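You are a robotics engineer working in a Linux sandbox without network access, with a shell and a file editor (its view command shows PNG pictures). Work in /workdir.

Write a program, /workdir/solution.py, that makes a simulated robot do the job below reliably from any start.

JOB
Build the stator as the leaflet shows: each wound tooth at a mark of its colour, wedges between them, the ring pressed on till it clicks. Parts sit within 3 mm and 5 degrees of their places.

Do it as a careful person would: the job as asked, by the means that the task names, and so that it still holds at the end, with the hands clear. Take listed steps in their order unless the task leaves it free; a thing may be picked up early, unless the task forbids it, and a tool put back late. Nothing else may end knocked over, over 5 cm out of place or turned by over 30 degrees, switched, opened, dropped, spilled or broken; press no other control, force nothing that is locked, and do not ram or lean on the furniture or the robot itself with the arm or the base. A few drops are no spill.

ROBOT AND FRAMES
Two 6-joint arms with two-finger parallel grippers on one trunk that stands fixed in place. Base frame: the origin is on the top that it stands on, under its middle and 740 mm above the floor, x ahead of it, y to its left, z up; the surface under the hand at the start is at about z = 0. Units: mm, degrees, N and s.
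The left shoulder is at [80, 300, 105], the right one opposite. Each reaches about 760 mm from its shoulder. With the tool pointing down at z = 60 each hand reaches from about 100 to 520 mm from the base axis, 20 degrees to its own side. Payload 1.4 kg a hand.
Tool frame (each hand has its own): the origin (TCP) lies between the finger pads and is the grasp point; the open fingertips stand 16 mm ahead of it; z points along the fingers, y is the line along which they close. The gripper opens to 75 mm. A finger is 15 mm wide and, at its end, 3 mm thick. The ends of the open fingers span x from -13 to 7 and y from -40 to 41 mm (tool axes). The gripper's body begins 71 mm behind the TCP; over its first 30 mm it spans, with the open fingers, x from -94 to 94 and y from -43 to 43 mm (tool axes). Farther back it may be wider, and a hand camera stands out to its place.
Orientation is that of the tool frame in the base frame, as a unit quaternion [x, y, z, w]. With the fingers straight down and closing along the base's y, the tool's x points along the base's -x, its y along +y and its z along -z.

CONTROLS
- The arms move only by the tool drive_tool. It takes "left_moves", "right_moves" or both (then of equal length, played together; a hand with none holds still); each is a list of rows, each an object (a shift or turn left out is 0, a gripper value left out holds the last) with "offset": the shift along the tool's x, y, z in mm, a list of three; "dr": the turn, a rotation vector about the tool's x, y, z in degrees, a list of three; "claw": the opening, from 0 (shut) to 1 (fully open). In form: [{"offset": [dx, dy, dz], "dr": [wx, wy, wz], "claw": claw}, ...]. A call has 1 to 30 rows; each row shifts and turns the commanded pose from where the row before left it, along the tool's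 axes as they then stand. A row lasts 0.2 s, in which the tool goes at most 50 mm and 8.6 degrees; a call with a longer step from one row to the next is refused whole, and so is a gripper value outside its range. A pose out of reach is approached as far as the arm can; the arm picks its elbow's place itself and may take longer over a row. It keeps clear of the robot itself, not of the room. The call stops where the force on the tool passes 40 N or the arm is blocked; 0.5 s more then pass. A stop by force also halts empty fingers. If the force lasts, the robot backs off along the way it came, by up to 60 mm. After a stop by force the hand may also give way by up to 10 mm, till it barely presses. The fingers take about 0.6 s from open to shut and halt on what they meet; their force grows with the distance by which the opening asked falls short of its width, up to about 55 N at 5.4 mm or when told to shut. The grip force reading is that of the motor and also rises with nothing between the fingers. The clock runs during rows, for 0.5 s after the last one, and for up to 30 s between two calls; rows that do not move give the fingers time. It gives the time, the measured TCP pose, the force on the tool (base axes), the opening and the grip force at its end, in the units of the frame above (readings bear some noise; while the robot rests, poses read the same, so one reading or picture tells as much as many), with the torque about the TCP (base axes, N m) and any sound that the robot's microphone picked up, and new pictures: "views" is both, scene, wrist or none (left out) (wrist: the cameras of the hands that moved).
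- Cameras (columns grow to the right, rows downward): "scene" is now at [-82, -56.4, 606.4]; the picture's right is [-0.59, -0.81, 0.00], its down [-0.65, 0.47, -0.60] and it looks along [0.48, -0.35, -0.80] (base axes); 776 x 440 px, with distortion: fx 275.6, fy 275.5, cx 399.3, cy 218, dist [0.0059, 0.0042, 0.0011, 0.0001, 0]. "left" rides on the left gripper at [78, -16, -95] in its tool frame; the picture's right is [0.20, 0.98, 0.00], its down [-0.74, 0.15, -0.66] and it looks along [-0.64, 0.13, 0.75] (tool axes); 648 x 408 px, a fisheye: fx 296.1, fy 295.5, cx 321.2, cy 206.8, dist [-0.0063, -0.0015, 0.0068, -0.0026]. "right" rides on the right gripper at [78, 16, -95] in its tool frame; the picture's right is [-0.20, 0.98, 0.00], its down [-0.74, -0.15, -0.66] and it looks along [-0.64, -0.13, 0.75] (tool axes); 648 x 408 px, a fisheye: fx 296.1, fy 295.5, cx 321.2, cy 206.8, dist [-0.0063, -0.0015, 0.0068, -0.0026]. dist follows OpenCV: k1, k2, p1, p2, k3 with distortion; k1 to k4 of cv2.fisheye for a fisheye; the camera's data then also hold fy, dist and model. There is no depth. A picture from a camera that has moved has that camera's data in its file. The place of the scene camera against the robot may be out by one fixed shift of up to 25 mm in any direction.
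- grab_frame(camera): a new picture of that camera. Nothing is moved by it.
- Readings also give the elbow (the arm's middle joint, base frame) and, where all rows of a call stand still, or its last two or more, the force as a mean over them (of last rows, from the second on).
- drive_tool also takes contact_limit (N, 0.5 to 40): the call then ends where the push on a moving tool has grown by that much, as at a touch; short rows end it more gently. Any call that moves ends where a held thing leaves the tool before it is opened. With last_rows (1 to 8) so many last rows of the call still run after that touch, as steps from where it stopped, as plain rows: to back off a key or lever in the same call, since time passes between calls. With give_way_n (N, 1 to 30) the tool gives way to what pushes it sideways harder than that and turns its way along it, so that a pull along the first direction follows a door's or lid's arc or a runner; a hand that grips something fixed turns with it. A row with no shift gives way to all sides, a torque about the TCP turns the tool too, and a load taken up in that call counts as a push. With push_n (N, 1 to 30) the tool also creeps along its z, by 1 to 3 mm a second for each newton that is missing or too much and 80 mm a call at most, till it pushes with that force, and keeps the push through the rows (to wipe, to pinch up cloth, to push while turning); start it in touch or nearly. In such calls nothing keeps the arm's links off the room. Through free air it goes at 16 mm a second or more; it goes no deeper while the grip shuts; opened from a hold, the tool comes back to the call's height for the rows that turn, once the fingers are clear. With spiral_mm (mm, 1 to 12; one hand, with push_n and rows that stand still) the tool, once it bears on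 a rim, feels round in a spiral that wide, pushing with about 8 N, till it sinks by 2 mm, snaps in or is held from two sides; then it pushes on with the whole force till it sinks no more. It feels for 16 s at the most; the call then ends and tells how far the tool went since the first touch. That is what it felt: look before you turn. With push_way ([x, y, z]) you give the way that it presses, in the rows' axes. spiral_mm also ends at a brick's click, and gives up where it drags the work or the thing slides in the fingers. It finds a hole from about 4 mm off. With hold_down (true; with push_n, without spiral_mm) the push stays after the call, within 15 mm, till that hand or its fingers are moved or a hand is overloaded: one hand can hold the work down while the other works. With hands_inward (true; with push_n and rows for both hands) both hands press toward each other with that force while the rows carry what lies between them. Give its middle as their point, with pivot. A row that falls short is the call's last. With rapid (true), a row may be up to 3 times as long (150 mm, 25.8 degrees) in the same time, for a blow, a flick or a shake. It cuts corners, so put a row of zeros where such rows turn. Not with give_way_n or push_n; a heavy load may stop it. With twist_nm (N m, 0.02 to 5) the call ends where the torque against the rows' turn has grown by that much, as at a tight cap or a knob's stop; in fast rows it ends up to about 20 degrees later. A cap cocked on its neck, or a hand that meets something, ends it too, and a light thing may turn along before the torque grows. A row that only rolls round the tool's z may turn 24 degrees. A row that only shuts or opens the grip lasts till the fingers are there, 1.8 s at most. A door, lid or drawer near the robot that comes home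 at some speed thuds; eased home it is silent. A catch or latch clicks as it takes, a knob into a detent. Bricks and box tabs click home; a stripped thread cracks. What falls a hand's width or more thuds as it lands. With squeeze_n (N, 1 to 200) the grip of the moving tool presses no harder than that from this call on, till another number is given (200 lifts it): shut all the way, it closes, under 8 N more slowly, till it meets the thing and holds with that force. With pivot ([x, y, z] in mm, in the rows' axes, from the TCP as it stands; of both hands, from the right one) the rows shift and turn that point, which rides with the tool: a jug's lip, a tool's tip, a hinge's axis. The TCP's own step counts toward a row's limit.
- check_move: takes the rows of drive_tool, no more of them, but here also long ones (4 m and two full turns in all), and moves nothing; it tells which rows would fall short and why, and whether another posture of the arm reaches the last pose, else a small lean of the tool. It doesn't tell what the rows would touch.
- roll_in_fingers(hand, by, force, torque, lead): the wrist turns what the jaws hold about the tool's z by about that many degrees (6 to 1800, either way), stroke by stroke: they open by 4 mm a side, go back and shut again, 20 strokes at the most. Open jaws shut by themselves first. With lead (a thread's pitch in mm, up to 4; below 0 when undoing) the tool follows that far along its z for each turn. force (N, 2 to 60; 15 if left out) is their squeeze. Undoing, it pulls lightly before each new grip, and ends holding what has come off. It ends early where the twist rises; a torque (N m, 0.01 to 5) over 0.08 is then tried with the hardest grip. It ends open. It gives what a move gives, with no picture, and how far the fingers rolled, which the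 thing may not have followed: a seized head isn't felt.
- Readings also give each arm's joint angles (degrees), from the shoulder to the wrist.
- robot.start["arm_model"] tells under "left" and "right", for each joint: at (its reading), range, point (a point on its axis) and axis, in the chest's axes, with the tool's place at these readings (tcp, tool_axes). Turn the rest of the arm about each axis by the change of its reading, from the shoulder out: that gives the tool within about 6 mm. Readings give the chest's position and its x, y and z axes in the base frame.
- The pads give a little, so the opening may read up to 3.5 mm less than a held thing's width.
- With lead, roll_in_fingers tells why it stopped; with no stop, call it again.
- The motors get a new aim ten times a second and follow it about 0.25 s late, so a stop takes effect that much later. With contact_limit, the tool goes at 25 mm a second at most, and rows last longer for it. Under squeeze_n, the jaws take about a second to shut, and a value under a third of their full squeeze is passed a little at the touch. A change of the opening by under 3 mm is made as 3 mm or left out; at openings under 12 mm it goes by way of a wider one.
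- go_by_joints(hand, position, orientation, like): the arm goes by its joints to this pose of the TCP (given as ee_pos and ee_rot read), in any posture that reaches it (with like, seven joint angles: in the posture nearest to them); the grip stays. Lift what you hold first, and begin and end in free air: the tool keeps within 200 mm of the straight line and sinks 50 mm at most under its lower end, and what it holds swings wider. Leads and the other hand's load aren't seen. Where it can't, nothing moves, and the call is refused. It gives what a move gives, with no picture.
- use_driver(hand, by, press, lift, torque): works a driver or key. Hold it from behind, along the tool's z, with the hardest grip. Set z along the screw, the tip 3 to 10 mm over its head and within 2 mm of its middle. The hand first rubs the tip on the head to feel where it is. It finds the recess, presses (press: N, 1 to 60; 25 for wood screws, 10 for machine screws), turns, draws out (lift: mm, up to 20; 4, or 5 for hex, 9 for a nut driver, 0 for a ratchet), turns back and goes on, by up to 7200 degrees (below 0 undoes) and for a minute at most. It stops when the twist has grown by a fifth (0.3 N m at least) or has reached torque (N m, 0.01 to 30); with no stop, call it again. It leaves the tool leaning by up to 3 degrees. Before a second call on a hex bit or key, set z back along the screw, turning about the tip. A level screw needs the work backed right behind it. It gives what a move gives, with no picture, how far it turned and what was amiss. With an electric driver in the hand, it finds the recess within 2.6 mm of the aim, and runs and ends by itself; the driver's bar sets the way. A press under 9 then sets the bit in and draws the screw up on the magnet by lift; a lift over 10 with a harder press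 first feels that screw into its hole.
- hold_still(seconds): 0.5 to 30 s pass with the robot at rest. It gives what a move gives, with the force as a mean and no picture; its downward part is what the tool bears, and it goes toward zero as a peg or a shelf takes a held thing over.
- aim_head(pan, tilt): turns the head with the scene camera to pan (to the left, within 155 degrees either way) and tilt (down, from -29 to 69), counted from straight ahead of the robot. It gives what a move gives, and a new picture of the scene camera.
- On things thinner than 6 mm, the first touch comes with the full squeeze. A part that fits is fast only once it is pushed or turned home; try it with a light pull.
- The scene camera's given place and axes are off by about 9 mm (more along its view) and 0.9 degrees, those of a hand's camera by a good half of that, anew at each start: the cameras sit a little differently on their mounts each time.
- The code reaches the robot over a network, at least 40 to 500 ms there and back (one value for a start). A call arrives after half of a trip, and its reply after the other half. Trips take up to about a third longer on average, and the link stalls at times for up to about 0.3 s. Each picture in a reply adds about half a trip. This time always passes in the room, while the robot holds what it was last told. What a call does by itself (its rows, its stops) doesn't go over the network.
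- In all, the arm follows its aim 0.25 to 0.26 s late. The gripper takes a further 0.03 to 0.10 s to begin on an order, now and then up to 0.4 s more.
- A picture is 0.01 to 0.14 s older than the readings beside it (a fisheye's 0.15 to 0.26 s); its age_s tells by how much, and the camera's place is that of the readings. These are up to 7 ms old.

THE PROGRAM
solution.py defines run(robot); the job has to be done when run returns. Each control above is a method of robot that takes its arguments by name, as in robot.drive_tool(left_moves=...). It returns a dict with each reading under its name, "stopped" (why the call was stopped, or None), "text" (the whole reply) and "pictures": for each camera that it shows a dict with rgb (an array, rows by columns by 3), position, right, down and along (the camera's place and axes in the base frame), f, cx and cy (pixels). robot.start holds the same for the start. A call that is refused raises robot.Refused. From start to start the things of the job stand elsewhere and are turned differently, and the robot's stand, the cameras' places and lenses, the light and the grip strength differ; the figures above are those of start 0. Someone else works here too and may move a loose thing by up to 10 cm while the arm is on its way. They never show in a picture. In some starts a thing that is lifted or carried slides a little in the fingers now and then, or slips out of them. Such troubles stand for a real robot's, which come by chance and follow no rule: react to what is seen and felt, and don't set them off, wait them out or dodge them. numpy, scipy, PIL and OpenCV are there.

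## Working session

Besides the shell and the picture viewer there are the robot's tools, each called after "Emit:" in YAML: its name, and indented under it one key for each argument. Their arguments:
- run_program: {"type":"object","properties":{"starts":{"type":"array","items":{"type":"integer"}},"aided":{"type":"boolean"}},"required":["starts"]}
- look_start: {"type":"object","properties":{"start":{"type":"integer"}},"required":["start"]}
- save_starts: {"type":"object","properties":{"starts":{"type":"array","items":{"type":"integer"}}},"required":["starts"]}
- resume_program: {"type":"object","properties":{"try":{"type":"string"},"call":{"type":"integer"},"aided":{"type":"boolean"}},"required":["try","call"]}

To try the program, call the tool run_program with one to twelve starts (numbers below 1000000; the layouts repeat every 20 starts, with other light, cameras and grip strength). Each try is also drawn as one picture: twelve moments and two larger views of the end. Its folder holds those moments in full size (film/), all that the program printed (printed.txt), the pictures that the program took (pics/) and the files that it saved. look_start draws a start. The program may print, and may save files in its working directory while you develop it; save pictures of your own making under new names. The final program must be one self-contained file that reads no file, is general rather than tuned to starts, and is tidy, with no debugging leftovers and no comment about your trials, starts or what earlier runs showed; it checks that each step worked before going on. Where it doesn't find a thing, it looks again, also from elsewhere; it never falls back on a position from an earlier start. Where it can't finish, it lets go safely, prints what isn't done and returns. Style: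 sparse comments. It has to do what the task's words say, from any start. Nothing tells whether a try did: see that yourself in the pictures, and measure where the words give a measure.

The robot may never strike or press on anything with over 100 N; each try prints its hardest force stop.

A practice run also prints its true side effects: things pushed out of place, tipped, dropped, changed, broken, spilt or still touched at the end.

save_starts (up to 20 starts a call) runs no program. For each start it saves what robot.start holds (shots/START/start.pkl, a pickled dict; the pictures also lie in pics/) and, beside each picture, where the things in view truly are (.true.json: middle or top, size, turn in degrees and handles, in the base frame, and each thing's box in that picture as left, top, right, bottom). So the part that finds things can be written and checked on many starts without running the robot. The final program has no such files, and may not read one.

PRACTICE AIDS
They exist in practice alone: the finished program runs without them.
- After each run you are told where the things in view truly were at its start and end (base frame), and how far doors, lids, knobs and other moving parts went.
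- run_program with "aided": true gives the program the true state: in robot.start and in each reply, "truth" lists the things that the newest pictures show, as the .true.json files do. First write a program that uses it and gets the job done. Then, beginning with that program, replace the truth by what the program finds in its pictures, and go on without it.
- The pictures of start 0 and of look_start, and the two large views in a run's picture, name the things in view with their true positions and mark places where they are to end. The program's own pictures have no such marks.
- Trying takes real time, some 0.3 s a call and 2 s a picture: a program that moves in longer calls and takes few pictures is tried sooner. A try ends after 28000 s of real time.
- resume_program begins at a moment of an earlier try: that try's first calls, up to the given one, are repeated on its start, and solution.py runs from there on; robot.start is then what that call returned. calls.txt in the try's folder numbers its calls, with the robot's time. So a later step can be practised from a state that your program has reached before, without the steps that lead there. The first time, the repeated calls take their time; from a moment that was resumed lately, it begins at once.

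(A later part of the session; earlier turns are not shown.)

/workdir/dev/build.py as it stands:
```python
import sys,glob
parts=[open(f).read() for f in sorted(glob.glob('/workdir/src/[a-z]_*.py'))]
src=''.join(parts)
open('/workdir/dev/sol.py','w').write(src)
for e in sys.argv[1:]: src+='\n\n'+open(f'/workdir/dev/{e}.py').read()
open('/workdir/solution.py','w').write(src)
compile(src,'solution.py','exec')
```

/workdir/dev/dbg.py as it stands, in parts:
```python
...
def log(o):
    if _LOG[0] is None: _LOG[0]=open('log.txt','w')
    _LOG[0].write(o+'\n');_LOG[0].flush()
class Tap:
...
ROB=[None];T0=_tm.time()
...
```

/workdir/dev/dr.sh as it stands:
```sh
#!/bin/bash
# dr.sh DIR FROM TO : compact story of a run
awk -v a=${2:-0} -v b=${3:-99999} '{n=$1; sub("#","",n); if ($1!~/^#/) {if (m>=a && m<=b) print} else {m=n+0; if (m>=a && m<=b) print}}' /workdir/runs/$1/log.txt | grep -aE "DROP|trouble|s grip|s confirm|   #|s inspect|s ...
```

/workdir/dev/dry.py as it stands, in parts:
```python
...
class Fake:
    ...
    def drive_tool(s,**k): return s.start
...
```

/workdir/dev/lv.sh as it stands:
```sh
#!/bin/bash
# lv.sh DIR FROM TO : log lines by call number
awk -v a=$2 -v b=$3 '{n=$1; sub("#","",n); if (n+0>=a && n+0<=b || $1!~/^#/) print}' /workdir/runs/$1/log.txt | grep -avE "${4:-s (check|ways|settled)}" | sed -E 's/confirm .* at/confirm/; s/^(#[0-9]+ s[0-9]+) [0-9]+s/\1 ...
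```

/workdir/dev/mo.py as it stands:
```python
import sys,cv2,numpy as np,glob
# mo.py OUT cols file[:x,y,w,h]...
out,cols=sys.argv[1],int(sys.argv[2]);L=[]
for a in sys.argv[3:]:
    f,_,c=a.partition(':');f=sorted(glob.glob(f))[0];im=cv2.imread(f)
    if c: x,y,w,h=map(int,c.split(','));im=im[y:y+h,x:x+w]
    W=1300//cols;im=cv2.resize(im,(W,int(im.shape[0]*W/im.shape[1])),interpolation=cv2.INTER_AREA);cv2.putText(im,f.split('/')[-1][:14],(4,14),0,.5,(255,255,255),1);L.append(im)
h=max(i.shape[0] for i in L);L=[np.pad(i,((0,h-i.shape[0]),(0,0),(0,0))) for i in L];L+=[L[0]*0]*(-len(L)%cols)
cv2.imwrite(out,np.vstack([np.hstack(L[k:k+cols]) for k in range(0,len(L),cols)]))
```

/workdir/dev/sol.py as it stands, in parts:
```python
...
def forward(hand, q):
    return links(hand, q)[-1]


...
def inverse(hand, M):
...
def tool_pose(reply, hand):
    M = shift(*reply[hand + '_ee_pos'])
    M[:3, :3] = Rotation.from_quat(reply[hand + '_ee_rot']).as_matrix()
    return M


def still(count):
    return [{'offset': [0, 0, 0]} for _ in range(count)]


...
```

```bash
cd /workdir; ls runs | tail -8; grep -an "landed" runs/044_start122/log.txt | head -12; dev/lv.sh 044_start122 0 99999 "s (check|ways|search)" 170 | grep -a -B12 "landed" | head -70
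```

```text
043_start118
043_start119
044_start122
044_start124
044_start125
044_start129
044_start136
044_start138
93:#149 s25 261s trouble a finger has landed on the red tooth @[155.1 451.8 41.3]
115:#175 s29 293s trouble a finger has landed on the red tooth @[150.5 451.1 37.5]
147:#230 s49 380s trouble a finger has landed on the red tooth @[149.8 448.4 30.0]
185:#289 s69 464s trouble a finger has landed on the red tooth @[150.6 443.6 30.1]
214:#340 s89 544s trouble a finger has landed on the red tooth @[151.5 439.6 30.1]
241:#389 s108 616s trouble a finger has landed on the red tooth @[152.4 432.4 30.2]
270:#439 s127 690s trouble a finger has landed on the red tooth @[148.9 435.7 28.9]
295:#486 s146 761s trouble a finger has landed on the red tooth @[152.8 424.2 31.8]
#110 s18 settled 2 [-0.2 -0.0 -1.4] [-2.4 -0.4 -3.4]
#111 s18 down depth 17.0 of 17.6 nose [-0.2 -0.7] rot [0.0 0.1 -0.2] F [0.8 0.4 -1.3]
#114 s19 confirm [-0.3 -0.1 -0.3 -0.4 0.1 -2.4] TRUE r nan z 42.0 dyaw -3 tilt 180
#116 s20 survey rin[435.4 -35.5] yel[243.3 430.6] yel[149.5 529.5] yel[274.4 573.0] blu[294.0 346.1] blu[371.6 638.8] rack [186.7 55.1]
#125 s21 plan red tooth [158.4 452.6] left w38 cost 8.9 roll 72 tilt 41 -> table [267.0 -100.0] tilt 0
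#127 s22 inspect 0.54 [156.3 451.1 17.1] yaw 13 tilt 90 up [0.2 -1.0] moved 4 TRUE [160.0 447.0 17.0] 90
#138 s22 plan red tooth [156.3 451.1] left w42 cost 15.8 roll 44 tilt 42 -> table [267.0 -100.0] tilt 0
#140 s23 inspect 0.51 [156.7 448.3 17.2] yaw 12 tilt 90 up [0.2 -1.0] moved 3 TRUE [160.0 447.0 17.0] 90
#144 s23 plan red tooth [156.7 448.3] left w42 cost 15.8 roll 45 tilt 41 -> table [267.0 -100.0] tilt 0
#146 s24 closer 0.51 0.81 [-0.1 -1.2 -0.9 0.2]
#146 s24 settled 0 [-0.3 1.2 0.3] [-0.3 -0.4 0.6]
#148 s24 settled 1 [-1.8 -5.8 7.9] [-0.3 3.4 13.9]
#149 s25 trouble a finger has landed on the red tooth @[155.1 451.8 41.3]
#153 s26 survey rin[435.1 -35.3] yel[140.3 512.0] yel[243.5 430.8] red[156.3 444.5]L yel[274.1 572.7] blu[294.2 346.4] blu[371.8 638.4] rack [186.8 55.2]
#163 s26 plan red tooth [156.3 444.5] left w38 cost 9.0 roll 15 tilt 35 -> table [267.0 -100.0] tilt 0
#165 s27 inspect 0.51 [152.3 439.8 11.8] yaw 11 tilt 90 up [0.2 -1.0] moved 8 TRUE [152.0 440.0 17.0] 90
#169 s27 plan red tooth [152.3 439.8] left w38 cost 13.8 roll 11 tilt 40 -> table [267.0 -100.0] tilt 0
#171 s28 closer 0.58 0.92 [-0.0 1.1 4.6 0.5]
#172 s28 settled 1 [0.0 -1.2 -0.5] [0.8 -0.6 -1.9]
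#174 s28 settled 1 [1.1 -0.6 13.2] [-1.0 5.2 17.4]
#175 s29 trouble a finger has landed on the red tooth @[150.5 451.1 37.5]
#179 s30 survey rin[435.1 -35.5] yel[147.1 494.0] yel[243.3 430.4] red[156.4 442.3]L yel[274.3 572.7] blu[294.0 345.9] blu[372.1 639.7] rack [186.8 55.0]
#216 s45 plan red tooth [156.4 442.3] left w38 cost 2.8 roll 14 tilt 40 -> table [273.0 -97.0] tilt 0
#218 s46 inspect 0.54 [152.7 439.3 12.2] yaw 11 tilt 90 up [0.2 -1.0] moved 7 TRUE [153.0 440.0 17.0] 90
#219 s46 plan red tooth [152.7 439.3] left w38 cost 1.7 roll 11 tilt 35 -> table [273.0 -97.0] tilt 0
#221 s47 inspect 0.52 [151.7 440.6 15.7] yaw 11 tilt 89 up [0.2 -1.0] moved 4 TRUE [153.0 440.0 17.0] 90
#222 s47 plan red tooth [151.7 440.6] left w38 cost 0.5 roll 13 tilt 34 -> table [273.0 -97.0] tilt 0
#224 s48 closer 0.57 0.87 [-0.3 0.1 -1.1 0.7]
#225 s48 settled 1 [0.3 -0.3 -0.5] [0.3 1.8 -0.9]
#229 s48 settled 3 [1.7 -1.9 4.3] [-1.9 4.3 13.5]
#230 s49 trouble a finger has landed on the red tooth @[149.8 448.4 30.0]
#234 s50 survey rin[435.8 -35.2] yel[150.6 488.8] yel[243.9 430.4] yel[274.6 572.3] blu[294.1 345.9] blu[371.4 637.4] rack [187.6 55.2]
#275 s65 plan red tooth [153.4 439.0] left w38 cost 5.5 roll 15 tilt 33 -> table [267.0 -100.0] tilt 0
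#277 s66 inspect 0.55 [153.2 435.0 13.4] yaw 8 tilt 89 up [0.2 -1.0] moved 4 TRUE [153.0 435.0 17.0] 90
#279 s66 plan red tooth [153.2 435.0] left w38 cost 2.7 roll 7 tilt 40 -> table [267.0 -100.0] tilt 0
#281 s67 inspect 0.49 [152.7 434.6 15.7] yaw 8 tilt 91 up [0.2 -1.0] moved 2 TRUE [153.0 435.0 17.0] 90
#283 s67 plan red tooth [152.7 434.6] left w38 cost 0.5 roll 11 tilt 36 -> table [267.0 -100.0] tilt 0
#285 s68 closer 0.56 0.87 [0.7 1.0 -1.2 1.2]
#285 s68 settled 0 [0.4 0.2 0.8] [-0.9 -0.8 1.3]
#288 s68 settled 2 [0.1 -2.0 4.7] [-1.4 6.0 12.0]
#289 s69 trouble a finger has landed on the red tooth @[150.6 443.6 30.1]
#293 s70 survey rin[435.1 -35.7] yel[243.2 430.4] yel[153.3 482.4] red[159.4 433.0]L yel[274.3 572.7] blu[294.1 345.8] blu[372.2 639.9] rack [186.7 54.9]
#327 s85 plan red tooth [159.4 433.0] left w38 cost 2.3 roll 7 tilt 41 -> table [273.0 -97.0] tilt 0
#329 s86 inspect 0.51 [153.8 430.0 16.8] yaw 3 tilt 90 up [0.2 -1.0] moved 6 TRUE [154.0 429.0 17.0] 90
#330 s86 plan red tooth [153.8 430.0] left w38 cost 1.1 roll 9 tilt 35 -> table [273.0 -97.0] tilt 0
#332 s87 inspect 0.51 [152.3 430.8 15.5] yaw 4 tilt 90 up [0.2 -1.0] moved 2 TRUE [154.0 429.0 17.0] 90
#333 s87 plan red tooth [152.3 430.8] left w38 cost 0.7 roll 9 tilt 35 -> table [273.0 -97.0] tilt 0
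#335 s88 closer 0.56 0.81 [0.4 -1.4 -0.8 1.3]
#336 s88 settled 1 [0.6 -0.1 -0.4] [0.2 -0.3 -0.8]
#339 s88 settled 2 [1.0 0.1 4.9] [-2.0 4.3 14.4]
#340 s89 trouble a finger has landed on the red tooth @[151.5 439.6 30.1]
#344 s90 survey rin[435.4 -35.1] yel[156.5 477.5] yel[243.5 430.3] yel[274.5 572.6] red[161.3 431.4]L blu[294.2 345.9] blu[371.3 638.1] rack [187.3 55.3]
#378 s105 plan red tooth [161.3 431.4] left w38 cost 1.6 roll 9 tilt 35 -> table [267.0 -100.0] tilt 0
#380 s106 inspect 0.51 [153.9 424.9 13.3] yaw 3 tilt 91 up [0.2 -1.0] moved 11 TRUE [154.0 424.0 17.0] 90
#382 s106 plan red tooth [153.9 424.9] left w38 cost 2.4 roll 8 tilt 36 -> table [267.0 -100.0] tilt 0
#384 s107 closer 0.56 0.74 [0.3 -0.3 1.6 1.4]
#385 s107 settled 1 [-0.6 0.4 -1.2] [-0.1 -1.5 -1.0]
#388 s107 settled 2 [0.3 -2.5 5.9] [-2.9 1.5 13.2]
#389 s108 trouble a finger has landed on the red tooth @[152.4 432.4 30.2]
#393 s109 survey rin[435.2 -35.3] yel[157.5 470.1] yel[243.4 430.2] yel[274.2 572.4] blu[294.0 345.8] blu[372.3 639.5] rack [187.1 55.2]
#430 s124 plan red tooth [155.2 416.1] left w38 cost 7.2 roll 12 tilt 41 -> table [267.0 -100.0] tilt 0
#432 s125 inspect 0.53 [154.0 417.8 11.9] yaw 2 tilt 91 up [0.2 -1.0] moved 5 TRUE [154.0 418.0 17.0] 90
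#433 s125 plan red tooth [154.0 417.8] left w38 cost 3.5 roll 5 tilt 42 -> table [267.0 -100.0] tilt 0
#435 s126 closer 0.56 0.91 [0.1 -0.1 4.1 2.0]
#436 s126 settled 1 [0.2 -0.6 -0.2] [0.6 -0.6 -0.4]
#438 s126 settled 1 [-3.2 7.1 4.0] [-3.5 5.3 17.8]
#439 s127 trouble a finger has landed on the red tooth @[148.9 435.7 28.9]
#443 s128 survey rin[435.4 -35.3] yel[157.7 470.0] yel[243.4 430.2] yel[274.4 572.5] blu[294.1 345.7] blu[372.4 639.6] rack [187.3 55.2]
#476 s143 plan red tooth [152.9 422.2] left w38 cost 7.8 roll 12 tilt 40 -> table [267.0 -100.0] tilt 0
#478 s144 inspect 0.52 [154.1 418.4 15.4] yaw 1 tilt 90 up [0.2 -1.0] moved 4 TRUE [154.0 418.0 17.0] 90
```

```bash
cd /workdir/runs/044_start122; python ../../dev/mo.py /workdir/dev/a.png 2 s023_inspect.jpg s025_trouble.jpg s048_closer.jpg s049_trouble.jpg; ls . | grep -v -E "state_|\.pkl|\.jpg" | head
```

```text
calls.txt
film
film.png
log.txt
pics
printed.txt
solution.py
```

View /workdir/dev/a.png

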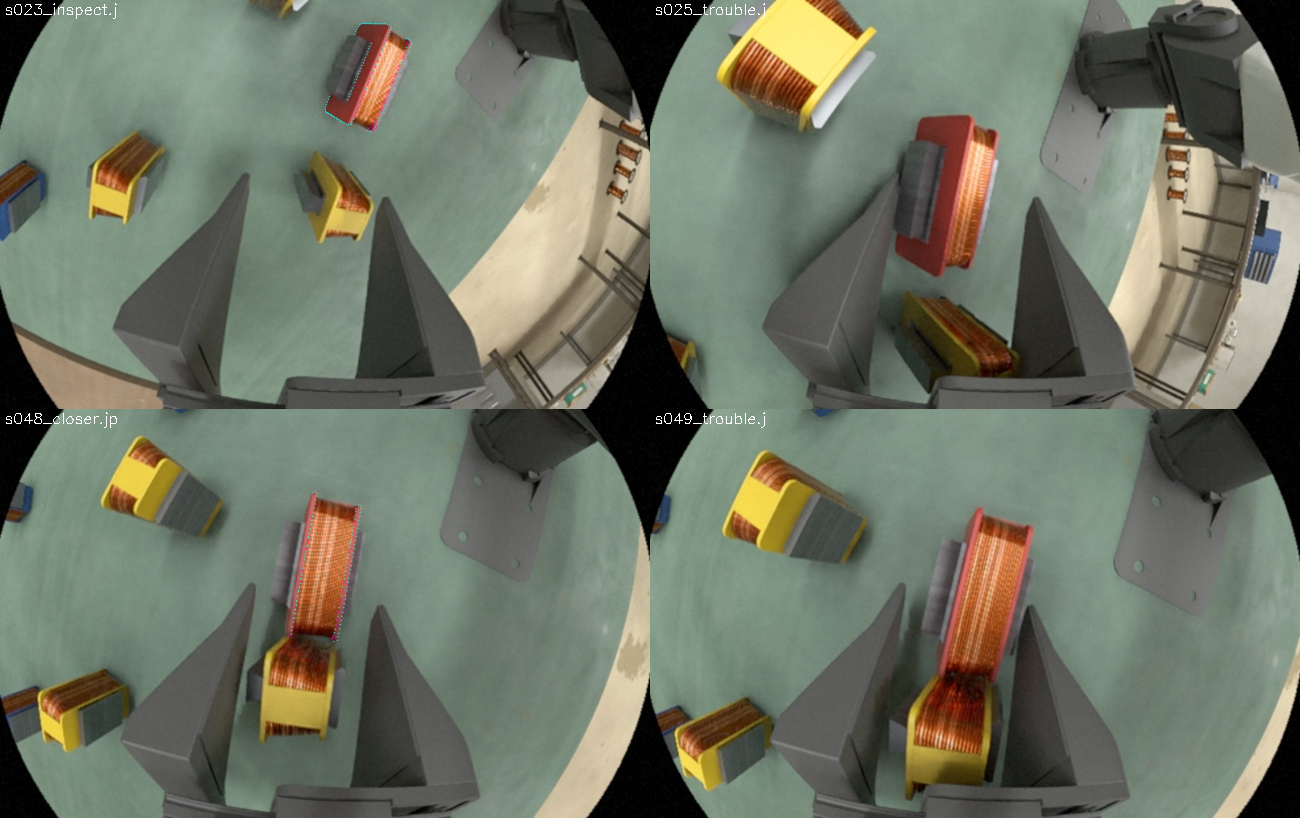

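```bash
cd /workdir; dev/dr.sh 044_start136 0 99999 135 | grep -avE "s plan|closer" | grep -aE -B1 -A3 " held|up \[.*TRUE" | head -120
```

```text
#94 s11 plan red [208 201] left w35 cost 6 roll 40 tilt 42 -> table [114 93] tilt 90
#96 s12 inspect 0.43 [200 197 21] yaw 62 tilt 86 up [-0 -0] moved 10 TRUE [196 194 19] 90
#97 s12 plan red [200 197] left w35 cost 6 roll 36 tilt 40 -> table [114 93] tilt 90
#103 s13 grip w 33 off [1 -1 -0]
#106 s14 held 0.42 dhold [15 -3 0 -0 -10 -2]
#111 s14 plan red [314 119] right w42 cost 17 roll -2 tilt 33 -> table [237 -394] tilt 0
#114 s15 inspect 0.35 [314 124 21] yaw -27 tilt 91 up [-0 -0] moved 7 TRUE [306 115 19] 90
#114 s15 plan red [314 124] right w42 cost 21 roll -1 tilt 39 -> table [222 47] tilt 0
#116 s16 inspect 0.34 [315 125 19] yaw -30 tilt 92 up [-0 -0] moved 3 TRUE [306 115 19] 90
#116 s16 plan red [315 125] right w42 cost 17 roll -2 tilt 32 -> table [231 56] tilt 0
#118 s17 inspect 0.37 [313 127 20] yaw -26 tilt 90 up [-0 -0] moved 3 TRUE [306 115 19] 90
#118 s17 plan red [313 127] right w42 cost 19 roll 0 tilt 34 -> table [231 56] tilt 0
#122 s18 grip w 41 off [0 0 1]
   #130 the right wrist leant on something, up to 4 N
--
#158 s22 plan red [154 122] left w35 cost 8 roll 51 tilt 34 -> table [144 110] tilt 0
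#160 s23 inspect 0.34 [144 120 14] yaw 41 tilt 88 up [-1 0] moved 11 TRUE [147 116 19] 90
#161 s23 plan red [144 120] left w35 cost 8 roll 50 tilt 32 -> table [144 110] tilt 0
#165 s24 grip w 36 off [-0 -1 -0]
   #167 left (row 20: the arm would meet the robot's body; short by 10 mm and 0 degrees)
--
#177 s27 plan red [111 173] left w35 cost 6 roll -4 tilt 40 -> table [165 71] tilt 0
#179 s28 inspect 0.66 [102 165 20] yaw 128 tilt 90 up [1 0] moved 13 TRUE [98 165 19] 90
#180 s28 plan red [102 165] left w35 cost 6 roll -2 tilt 40 -> table [165 71] tilt 0
#182 s29 inspect 0.66 [100 165 20] yaw 151 tilt 90 up [1 0] moved 2 TRUE [98 165 19] 90
#183 s29 plan red [100 165] left w35 cost 6 roll -2 tilt 40 -> table [165 71] tilt 0
#189 s30 grip w 36 off [-0 -0 -1]
#200 s30 plan red [165 71] right w38 cost 0 roll 69 tilt 0 -> seat 0
--
#220 s34 plan red [111 104] left w38 cost 2 roll 27 tilt 36 -> table [171 -58] tilt 0
#222 s35 inspect 0.60 [111 104 19] yaw 50 tilt 91 up [0 -1] moved 6 TRUE [107 103 17] 90
#224 s35 plan red [111 104] left w38 cost 2 roll 27 tilt 36 -> table [171 -58] tilt 0
#229 s36 grip w 38 off [1 -1 1]
   #231 left (row 1: joint 4 at its end (1 is at the shoulder); short by 7 mm and 0 degrees)
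--
#421 s68 plan yellow [521 215] left w35 cost 13 roll -8 tilt 28 -> table [222 86] tilt 0
#423 s69 inspect 0.33 [513 219 15] yaw 140 tilt 89 up [-1 -0] moved 9 TRUE [513 209 19] 90
#423 s69 plan yellow [513 219] left w35 cost 16 roll -4 tilt 27 -> table [222 86] tilt 0
#425 s70 inspect 0.36 [514 220 16] yaw 127 tilt 89 up [-1 -0] moved 2 TRUE [513 209 19] 90
#425 s70 plan yellow [514 220] left w35 cost 15 roll -6 tilt 33 -> table [144 110] tilt 0
#429 s71 grip w 36 off [-1 0 -0]
#440 s71 plan yellow [143 109] right w38 cost 0 roll 65 tilt 0 -> seat 160
--
#507 s87 plan blue [531 347] left w35 cost 8 roll 25 tilt 26 -> table [171 53] tilt 0
#509 s88 inspect 0.27 [538 344 17] yaw -74 tilt 90 up [-1 -0] moved 8 TRUE [539 329 19] 90
#509 s88 plan blue [538 344] left w35 cost 8 roll 27 tilt 28 -> table [171 53] tilt 0
#516 s89 grip w 36 off [0 1 0]
#528 s89 plan blue [170 52] right w38 cost 2 roll -103 tilt 10 -> seat -160
--
#531 s90 plan blue [156 3] right w35 cost 8 roll -12 tilt 29 -> table [222 86] tilt 0
#533 s91 inspect 0.27 [153 7 19] yaw -160 tilt 91 up [-1 0] moved 5 TRUE [145 1 19] 90
#534 s91 plan blue [153 7] right w35 cost 8 roll -13 tilt 27 -> table [222 86] tilt 0
#540 s92 grip w 36 off [-2 -1 0]
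#549 s92 plan blue [222 86] right w38 cost 0 roll 19 tilt 0 -> seat -160
--
#552 s93 plan blue [286 82] right w35 cost 6 roll 100 tilt 39 -> table [222 86] tilt 0
#554 s94 inspect 0.32 [285 81 19] yaw -169 tilt 92 up [-1 -0] moved 2 TRUE [279 74 19] 90
#555 s94 plan blue [285 81] right w35 cost 6 roll 100 tilt 38 -> table [222 86] tilt 0
#559 s95 grip w 36 off [0 1 1]
#569 s95 plan blue [222 86] right w38 cost 0 roll 47 tilt 0 -> seat -160
--
#592 s102 plan blue [547 188] left w42 cost 14 roll 14 tilt 34 -> table [144 110] tilt 0
#594 s103 inspect 0.30 [549 186 19] yaw -85 tilt 90 up [-0 -0] moved 5 TRUE [543 173 19] 90
#594 s103 plan blue [549 186] left w42 cost 14 roll 16 tilt 35 -> table [144 110] tilt 0
#599 s104 grip w 41 off [1 -0 -1]
#610 s104 plan blue [144 109] right w38 cost 0 roll 94 tilt 0 -> seat -40
--
#631 s108 plan blue [168 182] left w38 cost 0 roll -12 tilt 41 -> table [162 80] tilt 0
#633 s109 inspect 0.55 [170 182 17] yaw -10 tilt 91 up [0 -1] moved 3 TRUE [166 182 17] 90
#634 s109 plan blue [170 182] left w38 cost 0 roll -13 tilt 40 -> table [162 80] tilt 0
#643 s110 grip w 38 off [0 -3 -1]
#654 s110 plan blue [162 80] right w38 cost 0 roll 12 tilt 0 -> seat -40
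```

```bash
cd /workdir; dev/lv.sh 044_start136 90 180 "s (check|ways|search)" 150 | head -70; cd runs/044_start136;  python ../../dev/mo.py /workdir/dev/a.png 2 s012_inspect.jpg s013_closer.jpg s014_held.jpg s017_inspect.jpg s018_closer.jpg s019_*.jpg
```

```text
DROP 0 at [285.9 56.9 153.0]
DROP 1 at [266.3 183.8 147.8]
#94 s11 plan red tooth [208.1 201.5] left w35 cost 6.0 roll 40 tilt 42 -> table [114.6 93.0] tilt 90
#96 s12 inspect 0.43 [200.0 197.4 21.3] yaw 62 tilt 86 up [-0.8 -0.6] moved 10 TRUE [196.0 194.0 19.0] 90
#97 s12 plan red tooth [200.0 197.4] left w35 cost 6.0 roll 36 tilt 40 -> table [114.6 93.0] tilt 90
#99 s13 closer 0.42 0.79 [-1.5 -0.2 0.2 0.8]
#101 s13 settled 2 [0.3 -0.5 0.2] [0.8 2.2 -0.1]
#102 s13 settled 0 [-1.0 -0.9 0.3] [-2.7 -3.0 4.7]
#103 s13 grip w 33.5 off [1.0 -1.6 -0.6]
#106 s14 held 0.42 dhold [15.1 -3.0 0.2 -0.3 -10.5 -2.5]
#111 s14 plan red tooth [314.4 119.7] right w42 cost 17.5 roll -2 tilt 33 -> table [237.0 -394.0] tilt 0
#114 s15 inspect 0.35 [314.1 124.9 21.5] yaw -27 tilt 91 up [-0.8 -0.6] moved 7 TRUE [306.0 115.0 19.0] 90
#114 s15 plan red tooth [314.1 124.9] right w42 cost 21.2 roll -1 tilt 39 -> table [222.0 47.0] tilt 0
#116 s16 inspect 0.34 [315.9 125.8 19.7] yaw -30 tilt 92 up [-0.8 -0.7] moved 3 TRUE [306.0 115.0 19.0] 90
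#116 s16 plan red tooth [315.9 125.8] right w42 cost 17.1 roll -2 tilt 32 -> table [231.0 56.0] tilt 0
#118 s17 inspect 0.37 [313.1 127.2 20.4] yaw -26 tilt 90 up [-0.8 -0.7] moved 3 TRUE [306.0 115.0 19.0] 90
#118 s17 plan red tooth [313.1 127.2] right w42 cost 19.0 roll 0 tilt 34 -> table [231.0 56.0] tilt 0
#120 s18 closer 0.37 0.71 [-0.8 -0.1 0.3 0.8]
#120 s18 settled 0 [-0.2 0.6 4.7] [0.1 -0.8 1.1]
#121 s18 settled 0 [-0.1 -1.1 -1.5] [-1.6 -3.5 0.1]
#122 s18 grip w 41.8 off [0.5 0.5 1.1]
   #130 the right wrist leant on something, up to 4 N
#132 s18 plan red tooth [231.3 56.5] right w38 cost 0.0 roll -90 tilt 0 -> seat 120
#134 s19 inspect 0.39 [233.8 62.9 35.1] yaw 57 tilt 1 up [0.0 -0.0] moved 7
#135 s19 plan red tooth [233.8 62.9] right w38 cost 0.0 roll -93 tilt 1 -> seat 120
#136 s19 settled 0 [1.4 1.1 3.0] [-0.5 -0.3 1.8]
#137 s19 settled 0 [-0.4 -0.0 -1.5] [-2.7 -2.5 0.2]
#138 s19 grip w 38.2 off [-0.0 -0.8 3.5]
#142 s20 sight 0.72 dhold [0.1 -1.6 0.5 -0.4 -0.1 -0.6] H 0.96 dH [-0.9 -0.1 0.6]
#143 s20 settled 1 [-0.7 -1.3 1.3] [-2.3 -1.3 -2.8]
#145 s20 settled 1 [0.9 -0.0 -1.4] [-0.1 -1.3 -1.4]
#146 s21 sight 0.72 dhold [0.2 0.4 1.6 0.3 -0.1 0.6] H 0.96 dH [-0.6 1.8 0.6]
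#147 s21 settled 1 [0.4 -0.4 -0.6] [-0.8 0.5 -1.3]
#148 s21 down depth 18.0 of 17.4 nose [-0.2 -1.6] rot [-0.3 0.3 0.2] F [0.2 0.3 -1.3]
#151 s22 confirm [0.1 -0.1 -0.1 0.0 -0.2 -1.7] TRUE r nan z 42.0 dyaw -3 tilt 180
#158 s22 plan red tooth [154.0 122.7] left w35 cost 8.7 roll 51 tilt 34 -> table [144.0 110.0] tilt 0
#160 s23 inspect 0.34 [144.9 120.7 14.9] yaw 41 tilt 88 up [-1.0 0.0] moved 11 TRUE [147.0 116.0 19.0] 90
#161 s23 plan red tooth [144.9 120.7] left w35 cost 8.7 roll 50 tilt 32 -> table [144.0 110.0] tilt 0
#163 s24 closer 0.37 0.94 [1.7 -0.0 2.6 1.8]
#163 s24 settled 0 [-0.8 -0.5 1.5] [0.6 0.7 1.4]
#164 s24 settled 0 [-0.3 -0.5 0.0] [1.4 0.2 0.9]
#165 s24 grip w 36.8 off [-0.5 -1.4 -0.0]
   #167 left hand out of reach, approached as far as the arm can: row 20 (row 20: the arm would meet the robot's body; short by 10.0 mm and 0.0 degree
   #168 left hand out of reach, approached as far as the arm can: row 2 (row 2: the arm would meet the robot's body; short by 19.0 mm and 0.0 degrees)
#169 s25 trouble the way is blocked @[137.7 115.7 140.7]
   #170 left hand out of reach, approached as far as the arm can: row 1 (row 1: the arm would meet the robot's body; short by 4.0 mm and 6.0 degrees)
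   #171 left hand out of reach, approached as far as the arm can: row 1 (row 1: the arm would meet the robot's body; short by 5.0 mm and 7.0 degrees)
#172 s26 trouble the way is blocked @[139.1 115.6 139.1]
   #174 left hand out of reach, approached as far as the arm can: row 1 (row 1: the arm would meet the robot's body; short by 16.0 mm and 1.0 degrees)
#176 s27 survey red[111.2 173.7]L yel[172.5 278.4] yel[305.5 280.2] rin[503.6 -328.0] yel[470.8 230.1] blu[485.6 303.3] blu[503.6 163.6] blu[395.5 144
#177 s27 plan red tooth [111.2 173.7] left w35 cost 6.0 roll -4 tilt 40 -> table [165.0 71.0] tilt 0
#179 s28 inspect 0.66 [102.0 165.8 20.9] yaw 128 tilt 90 up [1.0 0.0] moved 13 TRUE [98.0 165.0 19.0] 90
#180 s28 plan red tooth [102.0 165.8] left w35 cost 6.0 roll -2 tilt 40 -> table [165.0 71.0] tilt 0
DROP 2 at [171.1 69.2 146.7]
DROP 3 at [272.0 315.5 148.0]
DROP 4 at [262.8 242.9 152.5]
DROP 5 at [454.0 234.6 155.8]
DROP 6 at [465.2 311.9 156.2]
DROP 7 at [489.7 173.2 151.6]
DROP 8 at [149.9 103.4 158.2]
```

View /workdir/dev/a.png

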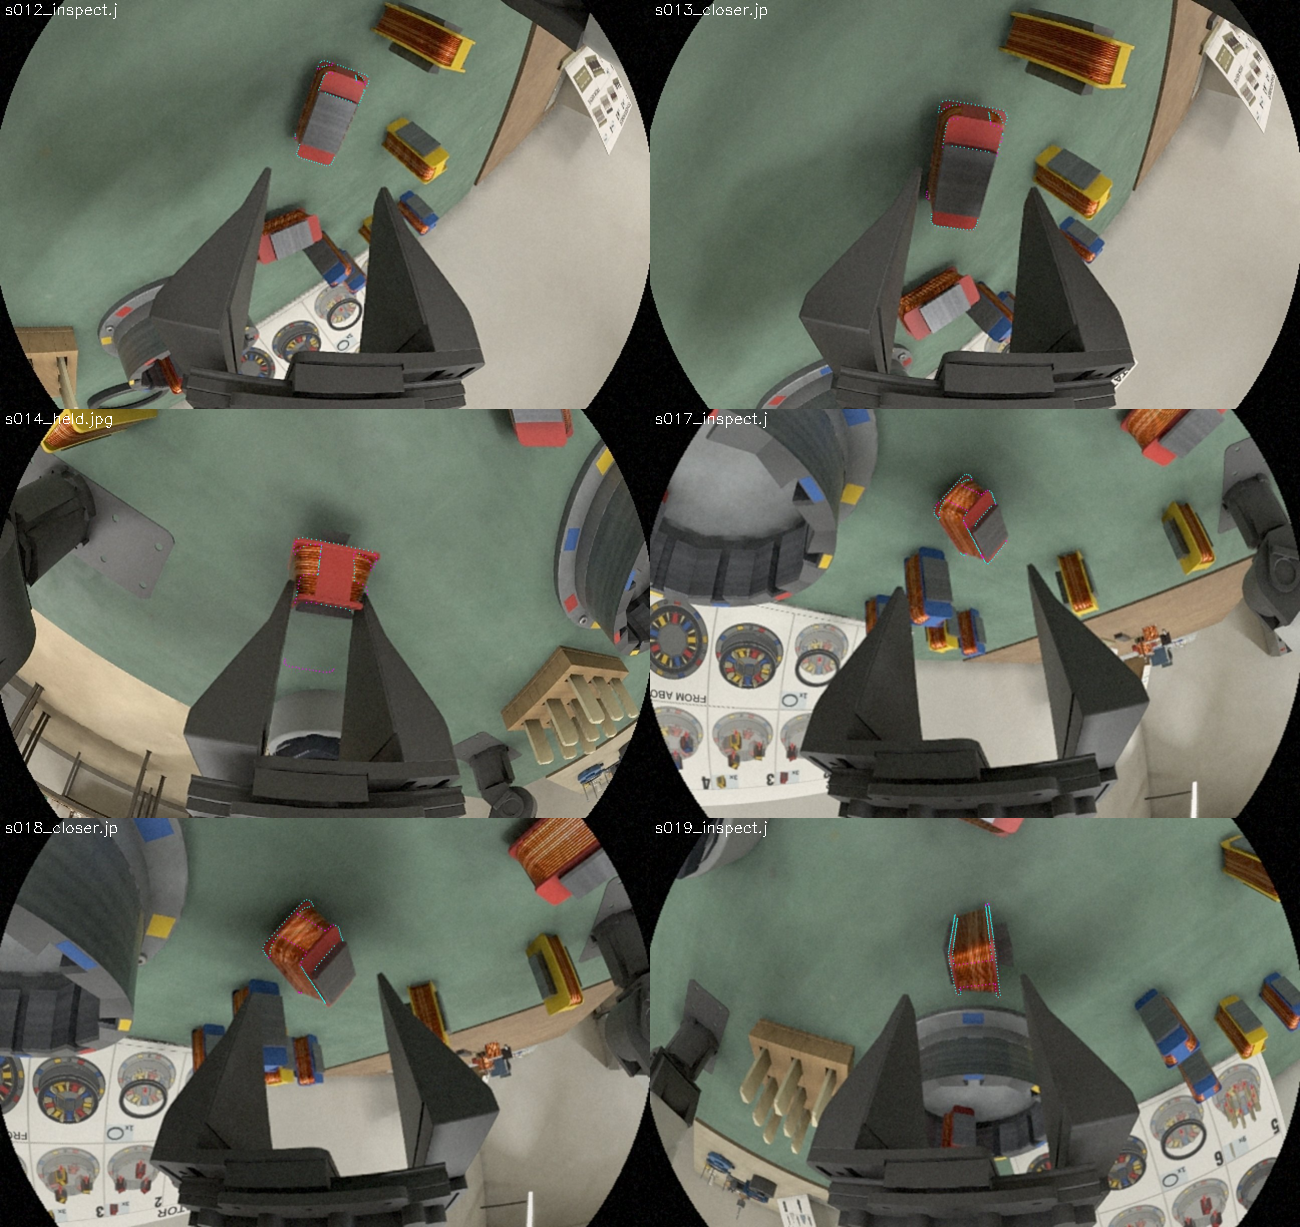

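```bash
cd /workdir; dev/dr.sh 044_start125 0 99999 200 | tail -42 | head -30; tail -5 runs/044_start125/calls.txt | cut -c1-200; wc -l runs/044_start125/calls.txt
```

```text
#193 s28 trouble the left arm cannot withdraw @[258 425 120]
   #194 left (row 1: joint 4 at its end (1 is at the shoulder); short by 20 mm and 8 degrees)
   #195 left (row 1: joint 4 at its end (1 is at the shoulder); short by 20 mm and 8 degrees)
   #196 left (row 1: joint 4 at its end (1 is at the shoulder); short by 20 mm and 8 degrees)
   #197 left (row 1: joint 4 at its end (1 is at the shoulder); short by 20 mm and 8 degrees)
   #198 left (row 1: joint 4 at its end (1 is at the shoulder); short by 20 mm and 8 degrees)
   #199 left (row 1: joint 4 at its end (1 is at the shoulder); short by 20 mm and 8 degrees)
#200 s29 trouble the left arm cannot withdraw @[258 425 120]
   #201 left (row 1: joint 4 at its end (1 is at the shoulder); short by 20 mm and 8 degrees)
   #202 left (row 1: joint 4 at its end (1 is at the shoulder); short by 20 mm and 8 degrees)
   #203 left (row 1: joint 4 at its end (1 is at the shoulder); short by 20 mm and 8 degrees)
   #204 left (row 1: joint 4 at its end (1 is at the shoulder); short by 20 mm and 8 degrees)
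   #205 left (row 1: joint 4 at its end (1 is at the shoulder); short by 20 mm and 8 degrees)
   #206 left (row 1: joint 4 at its end (1 is at the shoulder); short by 20 mm and 8 degrees)
#207 s30 trouble the left arm cannot withdraw @[258 425 120]
   #208 left (row 1: joint 4 at its end (1 is at the shoulder); short by 20 mm and 8 degrees)
   #209 left (row 1: joint 4 at its end (1 is at the shoulder); short by 20 mm and 8 degrees)
   #210 left (row 1: joint 4 at its end (1 is at the shoulder); short by 20 mm and 8 degrees)
   #211 left (row 1: joint 4 at its end (1 is at the shoulder); short by 20 mm and 8 degrees)
   #212 left (row 1: joint 4 at its end (1 is at the shoulder); short by 20 mm and 8 degrees)
   #213 left (row 1: joint 4 at its end (1 is at the shoulder); short by 20 mm and 8 degrees)
#214 s31 trouble the left arm cannot withdraw @[258 425 120]
   #215 left (row 1: joint 4 at its end (1 is at the shoulder); short by 20 mm and 8 degrees)
   #216 left (row 1: joint 4 at its end (1 is at the shoulder); short by 20 mm and 8 degrees)
   #217 left (row 1: joint 4 at its end (1 is at the shoulder); short by 20 mm and 8 degrees)
   #218 left (row 1: joint 4 at its end (1 is at the shoulder); short by 20 mm and 8 degrees)
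   #219 left (row 1: joint 4 at its end (1 is at the shoulder); short by 20 mm and 8 degrees)
   #220 left (row 1: joint 4 at its end (1 is at the shoulder); short by 20 mm and 8 degrees)
#221 s32 trouble the left arm cannot withdraw @[258 425 120]
   #222 left (row 1: joint 4 at its end (1 is at the shoulder); short by 20 mm and 8 degrees)
231 370.6 s drive_tool
232 371.5 s drive_tool
233 372.6 s drive_tool
234 373.5 s drive_tool
235 374.4 s drive_tool
235 runs/044_start125/calls.txt
```

```bash
cd /workdir; grep -an "leant" runs/04[234]_start*/log.txt | cut -c1-200 | head -40
```

```text
runs/043_start118/log.txt:139:   #251 the left forearm leant on something, up to 19 N
runs/043_start118/log.txt:142:   #254 the left forearm leant on something, up to 20 N
runs/043_start118/log.txt:145:   #256 the left forearm leant on something, up to 70 N | stopped in row 20 (left hand): the arm was blocked (forearm on something outside); the commanded pose is now the
runs/043_start118/log.txt:146:   #257 the left forearm leant on something, up to 11 N
runs/043_start118/log.txt:149:   #259 the left forearm leant on something, up to 16 N
runs/043_start118/log.txt:152:   #261 left hand out of reach, approached as far as the arm can: row 1 (row 1: joint 4 at its end (1 is at the shoulder); short by 6.0 mm and 3.0 degrees) | the left for
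runs/043_start118/log.txt:153:   #262 the left forearm leant on something, up to 25 N
runs/043_start118/log.txt:156:   #264 the left forearm leant on something, up to 28 N | stopped in row 5 (left hand): the arm was blocked; the commanded pose is now the measured one
runs/043_start118/log.txt:158:   #266 the left forearm leant on something, up to 19 N | stopped in row 2 (left hand): the arm was blocked; the commanded pose is now the measured one
runs/043_start118/log.txt:160:   #267 the left forearm leant on something, up to 18 N
runs/043_start118/log.txt:161:   #268 the left forearm leant on something, up to 16 N
runs/043_start118/log.txt:162:   #269 the left forearm leant on something, up to 22 N
runs/043_start118/log.txt:163:   #270 the left forearm leant on something, up to 32 N | stopped in row 1 (left hand): the arm was blocked (forearm on something outside); the commanded pose is now the 
runs/043_start118/log.txt:165:   #271 the left forearm leant on something, up to 14 N
runs/043_start118/log.txt:186:   #319 the left forearm leant on something, up to 12 N
runs/043_start118/log.txt:189:   #322 the left forearm leant on something, up to 12 N
runs/043_start118/log.txt:208:   #364 the left forearm leant on something, up to 13 N
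runs/043_start118/log.txt:211:   #367 the left forearm leant on something, up to 13 N
runs/043_start118/log.txt:230:   #409 the left forearm leant on something, up to 12 N
runs/043_start118/log.txt:233:   #412 the left forearm leant on something, up to 12 N
runs/043_start118/log.txt:252:   #454 the left forearm leant on something, up to 12 N
runs/043_start118/log.txt:255:   #457 the left forearm leant on something, up to 12 N
runs/043_start118/log.txt:274:   #499 the left forearm leant on something, up to 13 N
runs/043_start118/log.txt:277:   #502 the left forearm leant on something, up to 13 N
runs/043_start118/log.txt:296:   #544 the left forearm leant on something, up to 27 N | stopped in row 20 (left hand): the arm was blocked; the commanded pose is now the measured one
runs/043_start118/log.txt:297:   #545 the left forearm leant on something, up to 12 N
runs/043_start118/log.txt:300:   #547 the left forearm leant on something, up to 17 N
runs/043_start118/log.txt:303:   #549 the left forearm leant on something, up to 21 N
runs/043_start118/log.txt:307:   #553 left hand out of reach, approached as far as the arm can: row 3 (row 3: joint 4 at its end (1 is at the shoulder); short by 11.0 mm and 2.0 degrees) | the left fo
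runs/044_start124/log.txt:107:   #159 the right forearm leant on something, up to 8 N
runs/044_start124/log.txt:108:   #160 the right forearm leant on something, up to 12 N
runs/044_start124/log.txt:109:   #161 the right forearm leant on something, up to 14 N
runs/044_start124/log.txt:110:   #162 right hand out of reach, approached as far as the arm can: row 1 (row 1: the arm would meet the robot's body; short by 4.0 mm and 0.0 degrees) | the right forearm
runs/044_start124/log.txt:112:   #163 the right forearm leant on something, up to 17 N
runs/044_start124/log.txt:114:   #164 the right forearm leant on something, up to 16 N
runs/044_start125/log.txt:103:   #176 the left forearm leant on something, up to 9 N
runs/044_start125/log.txt:105:   #184 the left forearm leant on something, up to 21 N | stopped in row 10 (left hand): the arm was blocked; the commanded pose is now the measured one
runs/044_start125/log.txt:106:   #185 the left forearm leant on something, up to 22 N | stopped in row 3 (left hand): the arm was blocked (forearm on something outside); the commanded pose is now the 
runs/044_start136/log.txt:64:   #130 the right wrist leant on something, up to 4 N
```

```bash
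cd /workdir; dev/lv.sh 044_start125 150 190 "s (check|ways|search)" 210 | grep -av DROP; dev/lv.sh 044_start124 150 166 "s (check|ways|search)" 170| grep -av DROP; ls runs/044_start125/film runs/044_start125/s02[2-8]*
```

```text
#150 s22 settled 1 [1.3 0.6 1.7] [4.5 1.0 -0.5]
#151 s23 sight 0.80 dhold [0.0 -0.1 -0.0 -0.1 -0.0 -0.1] H 0.96 dH [1.1 -0.8 -0.1]
#156 s23 settled 5 [0.4 0.2 1.6] [3.5 1.4 -2.8]
#157 s23 down depth 20.4 of 22.7 nose [0.4 -0.5] rot [0.1 -0.5 0.2] F [4.4 2.2 -1.3]
#160 s24 confirm [0.3 0.3 -0.3 0.7 -0.2 0.7] TRUE r nan z 42.0 dyaw 3 tilt 180
#165 s24 plan red tooth [146.1 -115.6] left w35 cost 11.6 roll -48 tilt 28 -> table [282.0 416.0] tilt 0
#167 s25 inspect 0.42 [145.0 -117.8 21.3] yaw 72 tilt 89 up [-1.0 0.0] moved 2 TRUE [145.0 -112.0 19.0] 90
#168 s25 plan red tooth [145.0 -117.8] left w35 cost 10.8 roll -46 tilt 27 -> table [282.0 416.0] tilt 0
#170 s26 closer 0.43 0.78 [-2.5 -2.3 -1.7 0.9]
#171 s26 settled 1 [-0.7 1.0 -1.1] [1.8 -2.3 0.4]
#172 s26 settled 0 [0.4 0.1 1.1] [0.5 0.1 0.3]
#173 s26 grip w 36.4 off [-2.8 -0.4 0.7]
   #176 the left forearm leant on something, up to 9 N
#183 s26 plan red tooth [282.5 415.7] left w38 cost 10.4 roll 19 tilt 21 -> seat 0
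   #184 the left forearm leant on something, up to 21 N | stopped in row 10 (left hand): the arm was blocked; the commanded pose is now the measured one
   #185 the left forearm leant on something, up to 22 N | stopped in row 3 (left hand): the arm was blocked (forearm on something outside); the commanded pose is now the measured one
#186 s27 trouble the way is blocked @[258.5 424.4 120.9]
   #187 left hand out of reach, approached as far as the arm can: row 1 (row 1: joint 4 at its end (1 is at the shoulder); short by 20.0 mm and 8.0 degrees)
   #188 left hand out of reach, approached as far as the arm can: row 1 (row 1: joint 4 at its end (1 is at the shoulder); short by 20.0 mm and 8.0 degrees)
   #189 left hand out of reach, approached as far as the arm can: row 1 (row 1: joint 4 at its end (1 is at the shoulder); short by 20.0 mm and 8.0 degrees)
   #190 left hand out of reach, approached as far as the arm can: row 1 (row 1: joint 4 at its end (1 is at the shoulder); short by 20.0 mm and 8.0 degrees)
#150 s28 plan red tooth [207.9 63.4] right w35 cost 6.0 roll 50 tilt 36 -> table [234.0 -379.0] tilt 0
#152 s29 inspect 0.45 [208.3 63.5 22.6] yaw 132 tilt 87 up [-1.0 -0.0] moved 1 TRUE [218.0 64.0 19.0] 90
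#153 s29 plan red tooth [208.3 63.5] right w35 cost 6.0 roll 50 tilt 37 -> table [234.0 -379.0] tilt 0
#155 s30 closer 0.40 0.79 [-1.8 -0.4 1.5 1.8]
#156 s30 settled 1 [0.3 0.5 -3.7] [-0.3 5.0 0.1]
   #159 the right forearm leant on something, up to 8 N
   #160 the right forearm leant on something, up to 12 N
   #161 the right forearm leant on something, up to 14 N
   #162 right hand out of reach, approached as far as the arm can: row 1 (row 1: the arm would meet the robot's body; short by 4.0 mm and 0.0 degrees) | the right forearm
#162 s30 settled 4 [-0.6 -0.2 4.6] [-0.5 -3.5 2.7]
   #163 the right forearm leant on something, up to 17 N
#163 s30 grip w 34.6 off [1.9 2.1 -4.6]
   #164 the right forearm leant on something, up to 16 N
runs/044_start125/s022_sight.jpg
runs/044_start125/s023_sight.jpg
runs/044_start125/s024_confirm.jpg
runs/044_start125/s025_inspect.jpg
runs/044_start125/s026_closer.jpg
runs/044_start125/s027_trouble.jpg
runs/044_start125/s028_trouble.jpg

runs/044_start125/film:
00_0s.png
01_16s.png
02_42s.png
03_66s.png
04_89s.png
05_111s.png
06_138s.png
07_172s.png
08_228s.png
09_275s.png
10_341s.png
11_375s.png
```

```bash
cd /workdir; cat > dev/x_t.py <<'EOF'
def run(robot):
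    ROB[0]=robot=Tap(robot)
    r=robot.hold_still(seconds=0.5)
    q=inverse('left',tool_pose(r,'left'));log('q %s joints %s'%(q,r['left_joint angles']))
    for dq in ((0,-4,0,-3,0,0),(0,-4,0,0,0,0),(5,-4,-3,0,3,10)):
        q=inverse('left',tool_pose(r,'left'))+dq;q[3]=min(q[3],85)
        M=forward('left',q)
        try:
            r=robot.go_by_joints(hand='left',position=M[:3,3].tolist(),orientation=Rotation.from_matrix(M[:3,:3]).as_quat().tolist(),like=[q[0],q[1],0,q[2],q[3],90-q[4],-q[5]])
            log(r['text'][:1500]);log('want %s got %s'%(q,inverse('left',tool_pose(r,'left'))))
        except robot.Refused as e: log('refused %s'%e)
        r=robot.drive_tool(left_moves=still(3));log('still %s %s'%(inverse('left',tool_pose(r,'left')),r['time_s']))
EOF
python dev/build.py dbg x_t
```

```text
(no output)
```

Emit:
resume_program:
  try: "044_start125"
  call: 188
  aided: true

```text
start 125: the program ran to its end; ended at 344 s after 7 calls; force stops 0; side effects: none; picture: runs/045_start125/film.png
truly, at the start (base frame, mm): red wound tooth middle [410.0, -19.0, 34.0], turned 72.0 degrees; yellow wound tooth middle [91.0, 18.0, 34.0], turned 36.0 degrees; blue wound tooth middle [360.0, 28.0, 34.0], turned 14.0 degrees; red wound tooth middle [125.0, -112.0, 34.0], turned 68.0 degrees; yellow wound tooth middle [179.0, 55.0, 34.0], turned 34.0 degrees; blue wound tooth middle [177.0, 134.0, 34.0], turned 46.0 degrees; red wound tooth middle [231.0, -108.0, 34.0], turned 64.0 degrees; yellow wound tooth middle [250.0, 31.0, 34.0], turned -136.0 degrees; blue wound tooth middle [303.0, -177.0, 34.0], turned 56.0 degrees; cream spacer wedge middle [364.0, -463.0, 45.0], turned -11.0 degrees; cream spacer wedge middle [415.0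, -473.0, 45.0], turned -11.0 degrees; cream spacer wedge middle [466.0, -483.0, 45.0], turned -11.0 degrees; cream spacer wedge middle [372.0, -424.0, 45.0], turned -11.0 degrees; cream spacer wedge middle [423.0, -434.0, 45.0], turned -11.0 degrees; cream spacer wedge middle [474.0, -444.0, 45.0], turned -11.0 degrees; cream spacer wedge middle [380.0, -384.0, 45.0], turned -11.0 degrees
truly, at the end (base frame, mm): red wound tooth middle [318.0, 410.0, 20.0], turned -108.0 degrees; yellow wound tooth middle [91.0, 18.0, 34.0], turned 36.0 degrees; blue wound tooth middle [360.0, 28.0, 34.0], turned 14.0 degrees; red wound tooth middle [394.0, -186.0, 42.0], turned -135.0 degrees; yellow wound tooth middle [179.0, 55.0, 34.0], turned 34.0 degrees; blue wound tooth middle [177.0, 134.0, 34.0], turned 46.0 degrees; red wound tooth middle [492.0, -161.0, 42.0], turned -14.0 degrees; yellow wound tooth middle [250.0, 31.0, 34.0], turned -136.0 degrees; blue wound tooth middle [303.0, -177.0, 34.0], turned 56.0 degrees; cream spacer wedge middle [364.0, -463.0, 45.0], turned -11.0 degrees; cream spacer wedge middle [415.0, -473.0, 45.0], turned -11.0 degrees; cream spacer wedge middle [466.0, -483.0, 45.0], turned -11.0 degrees; cream spacer wedge middle [372.0, -424.0, 45.0], turned -11.0 degrees; cream spacer wedge middle [423.0, -434.0, 45.0], turned -11.0 degrees; cream spacer wedge middle [474.0, -444.0, 45.0], turned -11.0 degrees; cream spacer wedge middle [380.0, -384.0, 45.0], turned -11.0 degrees
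```

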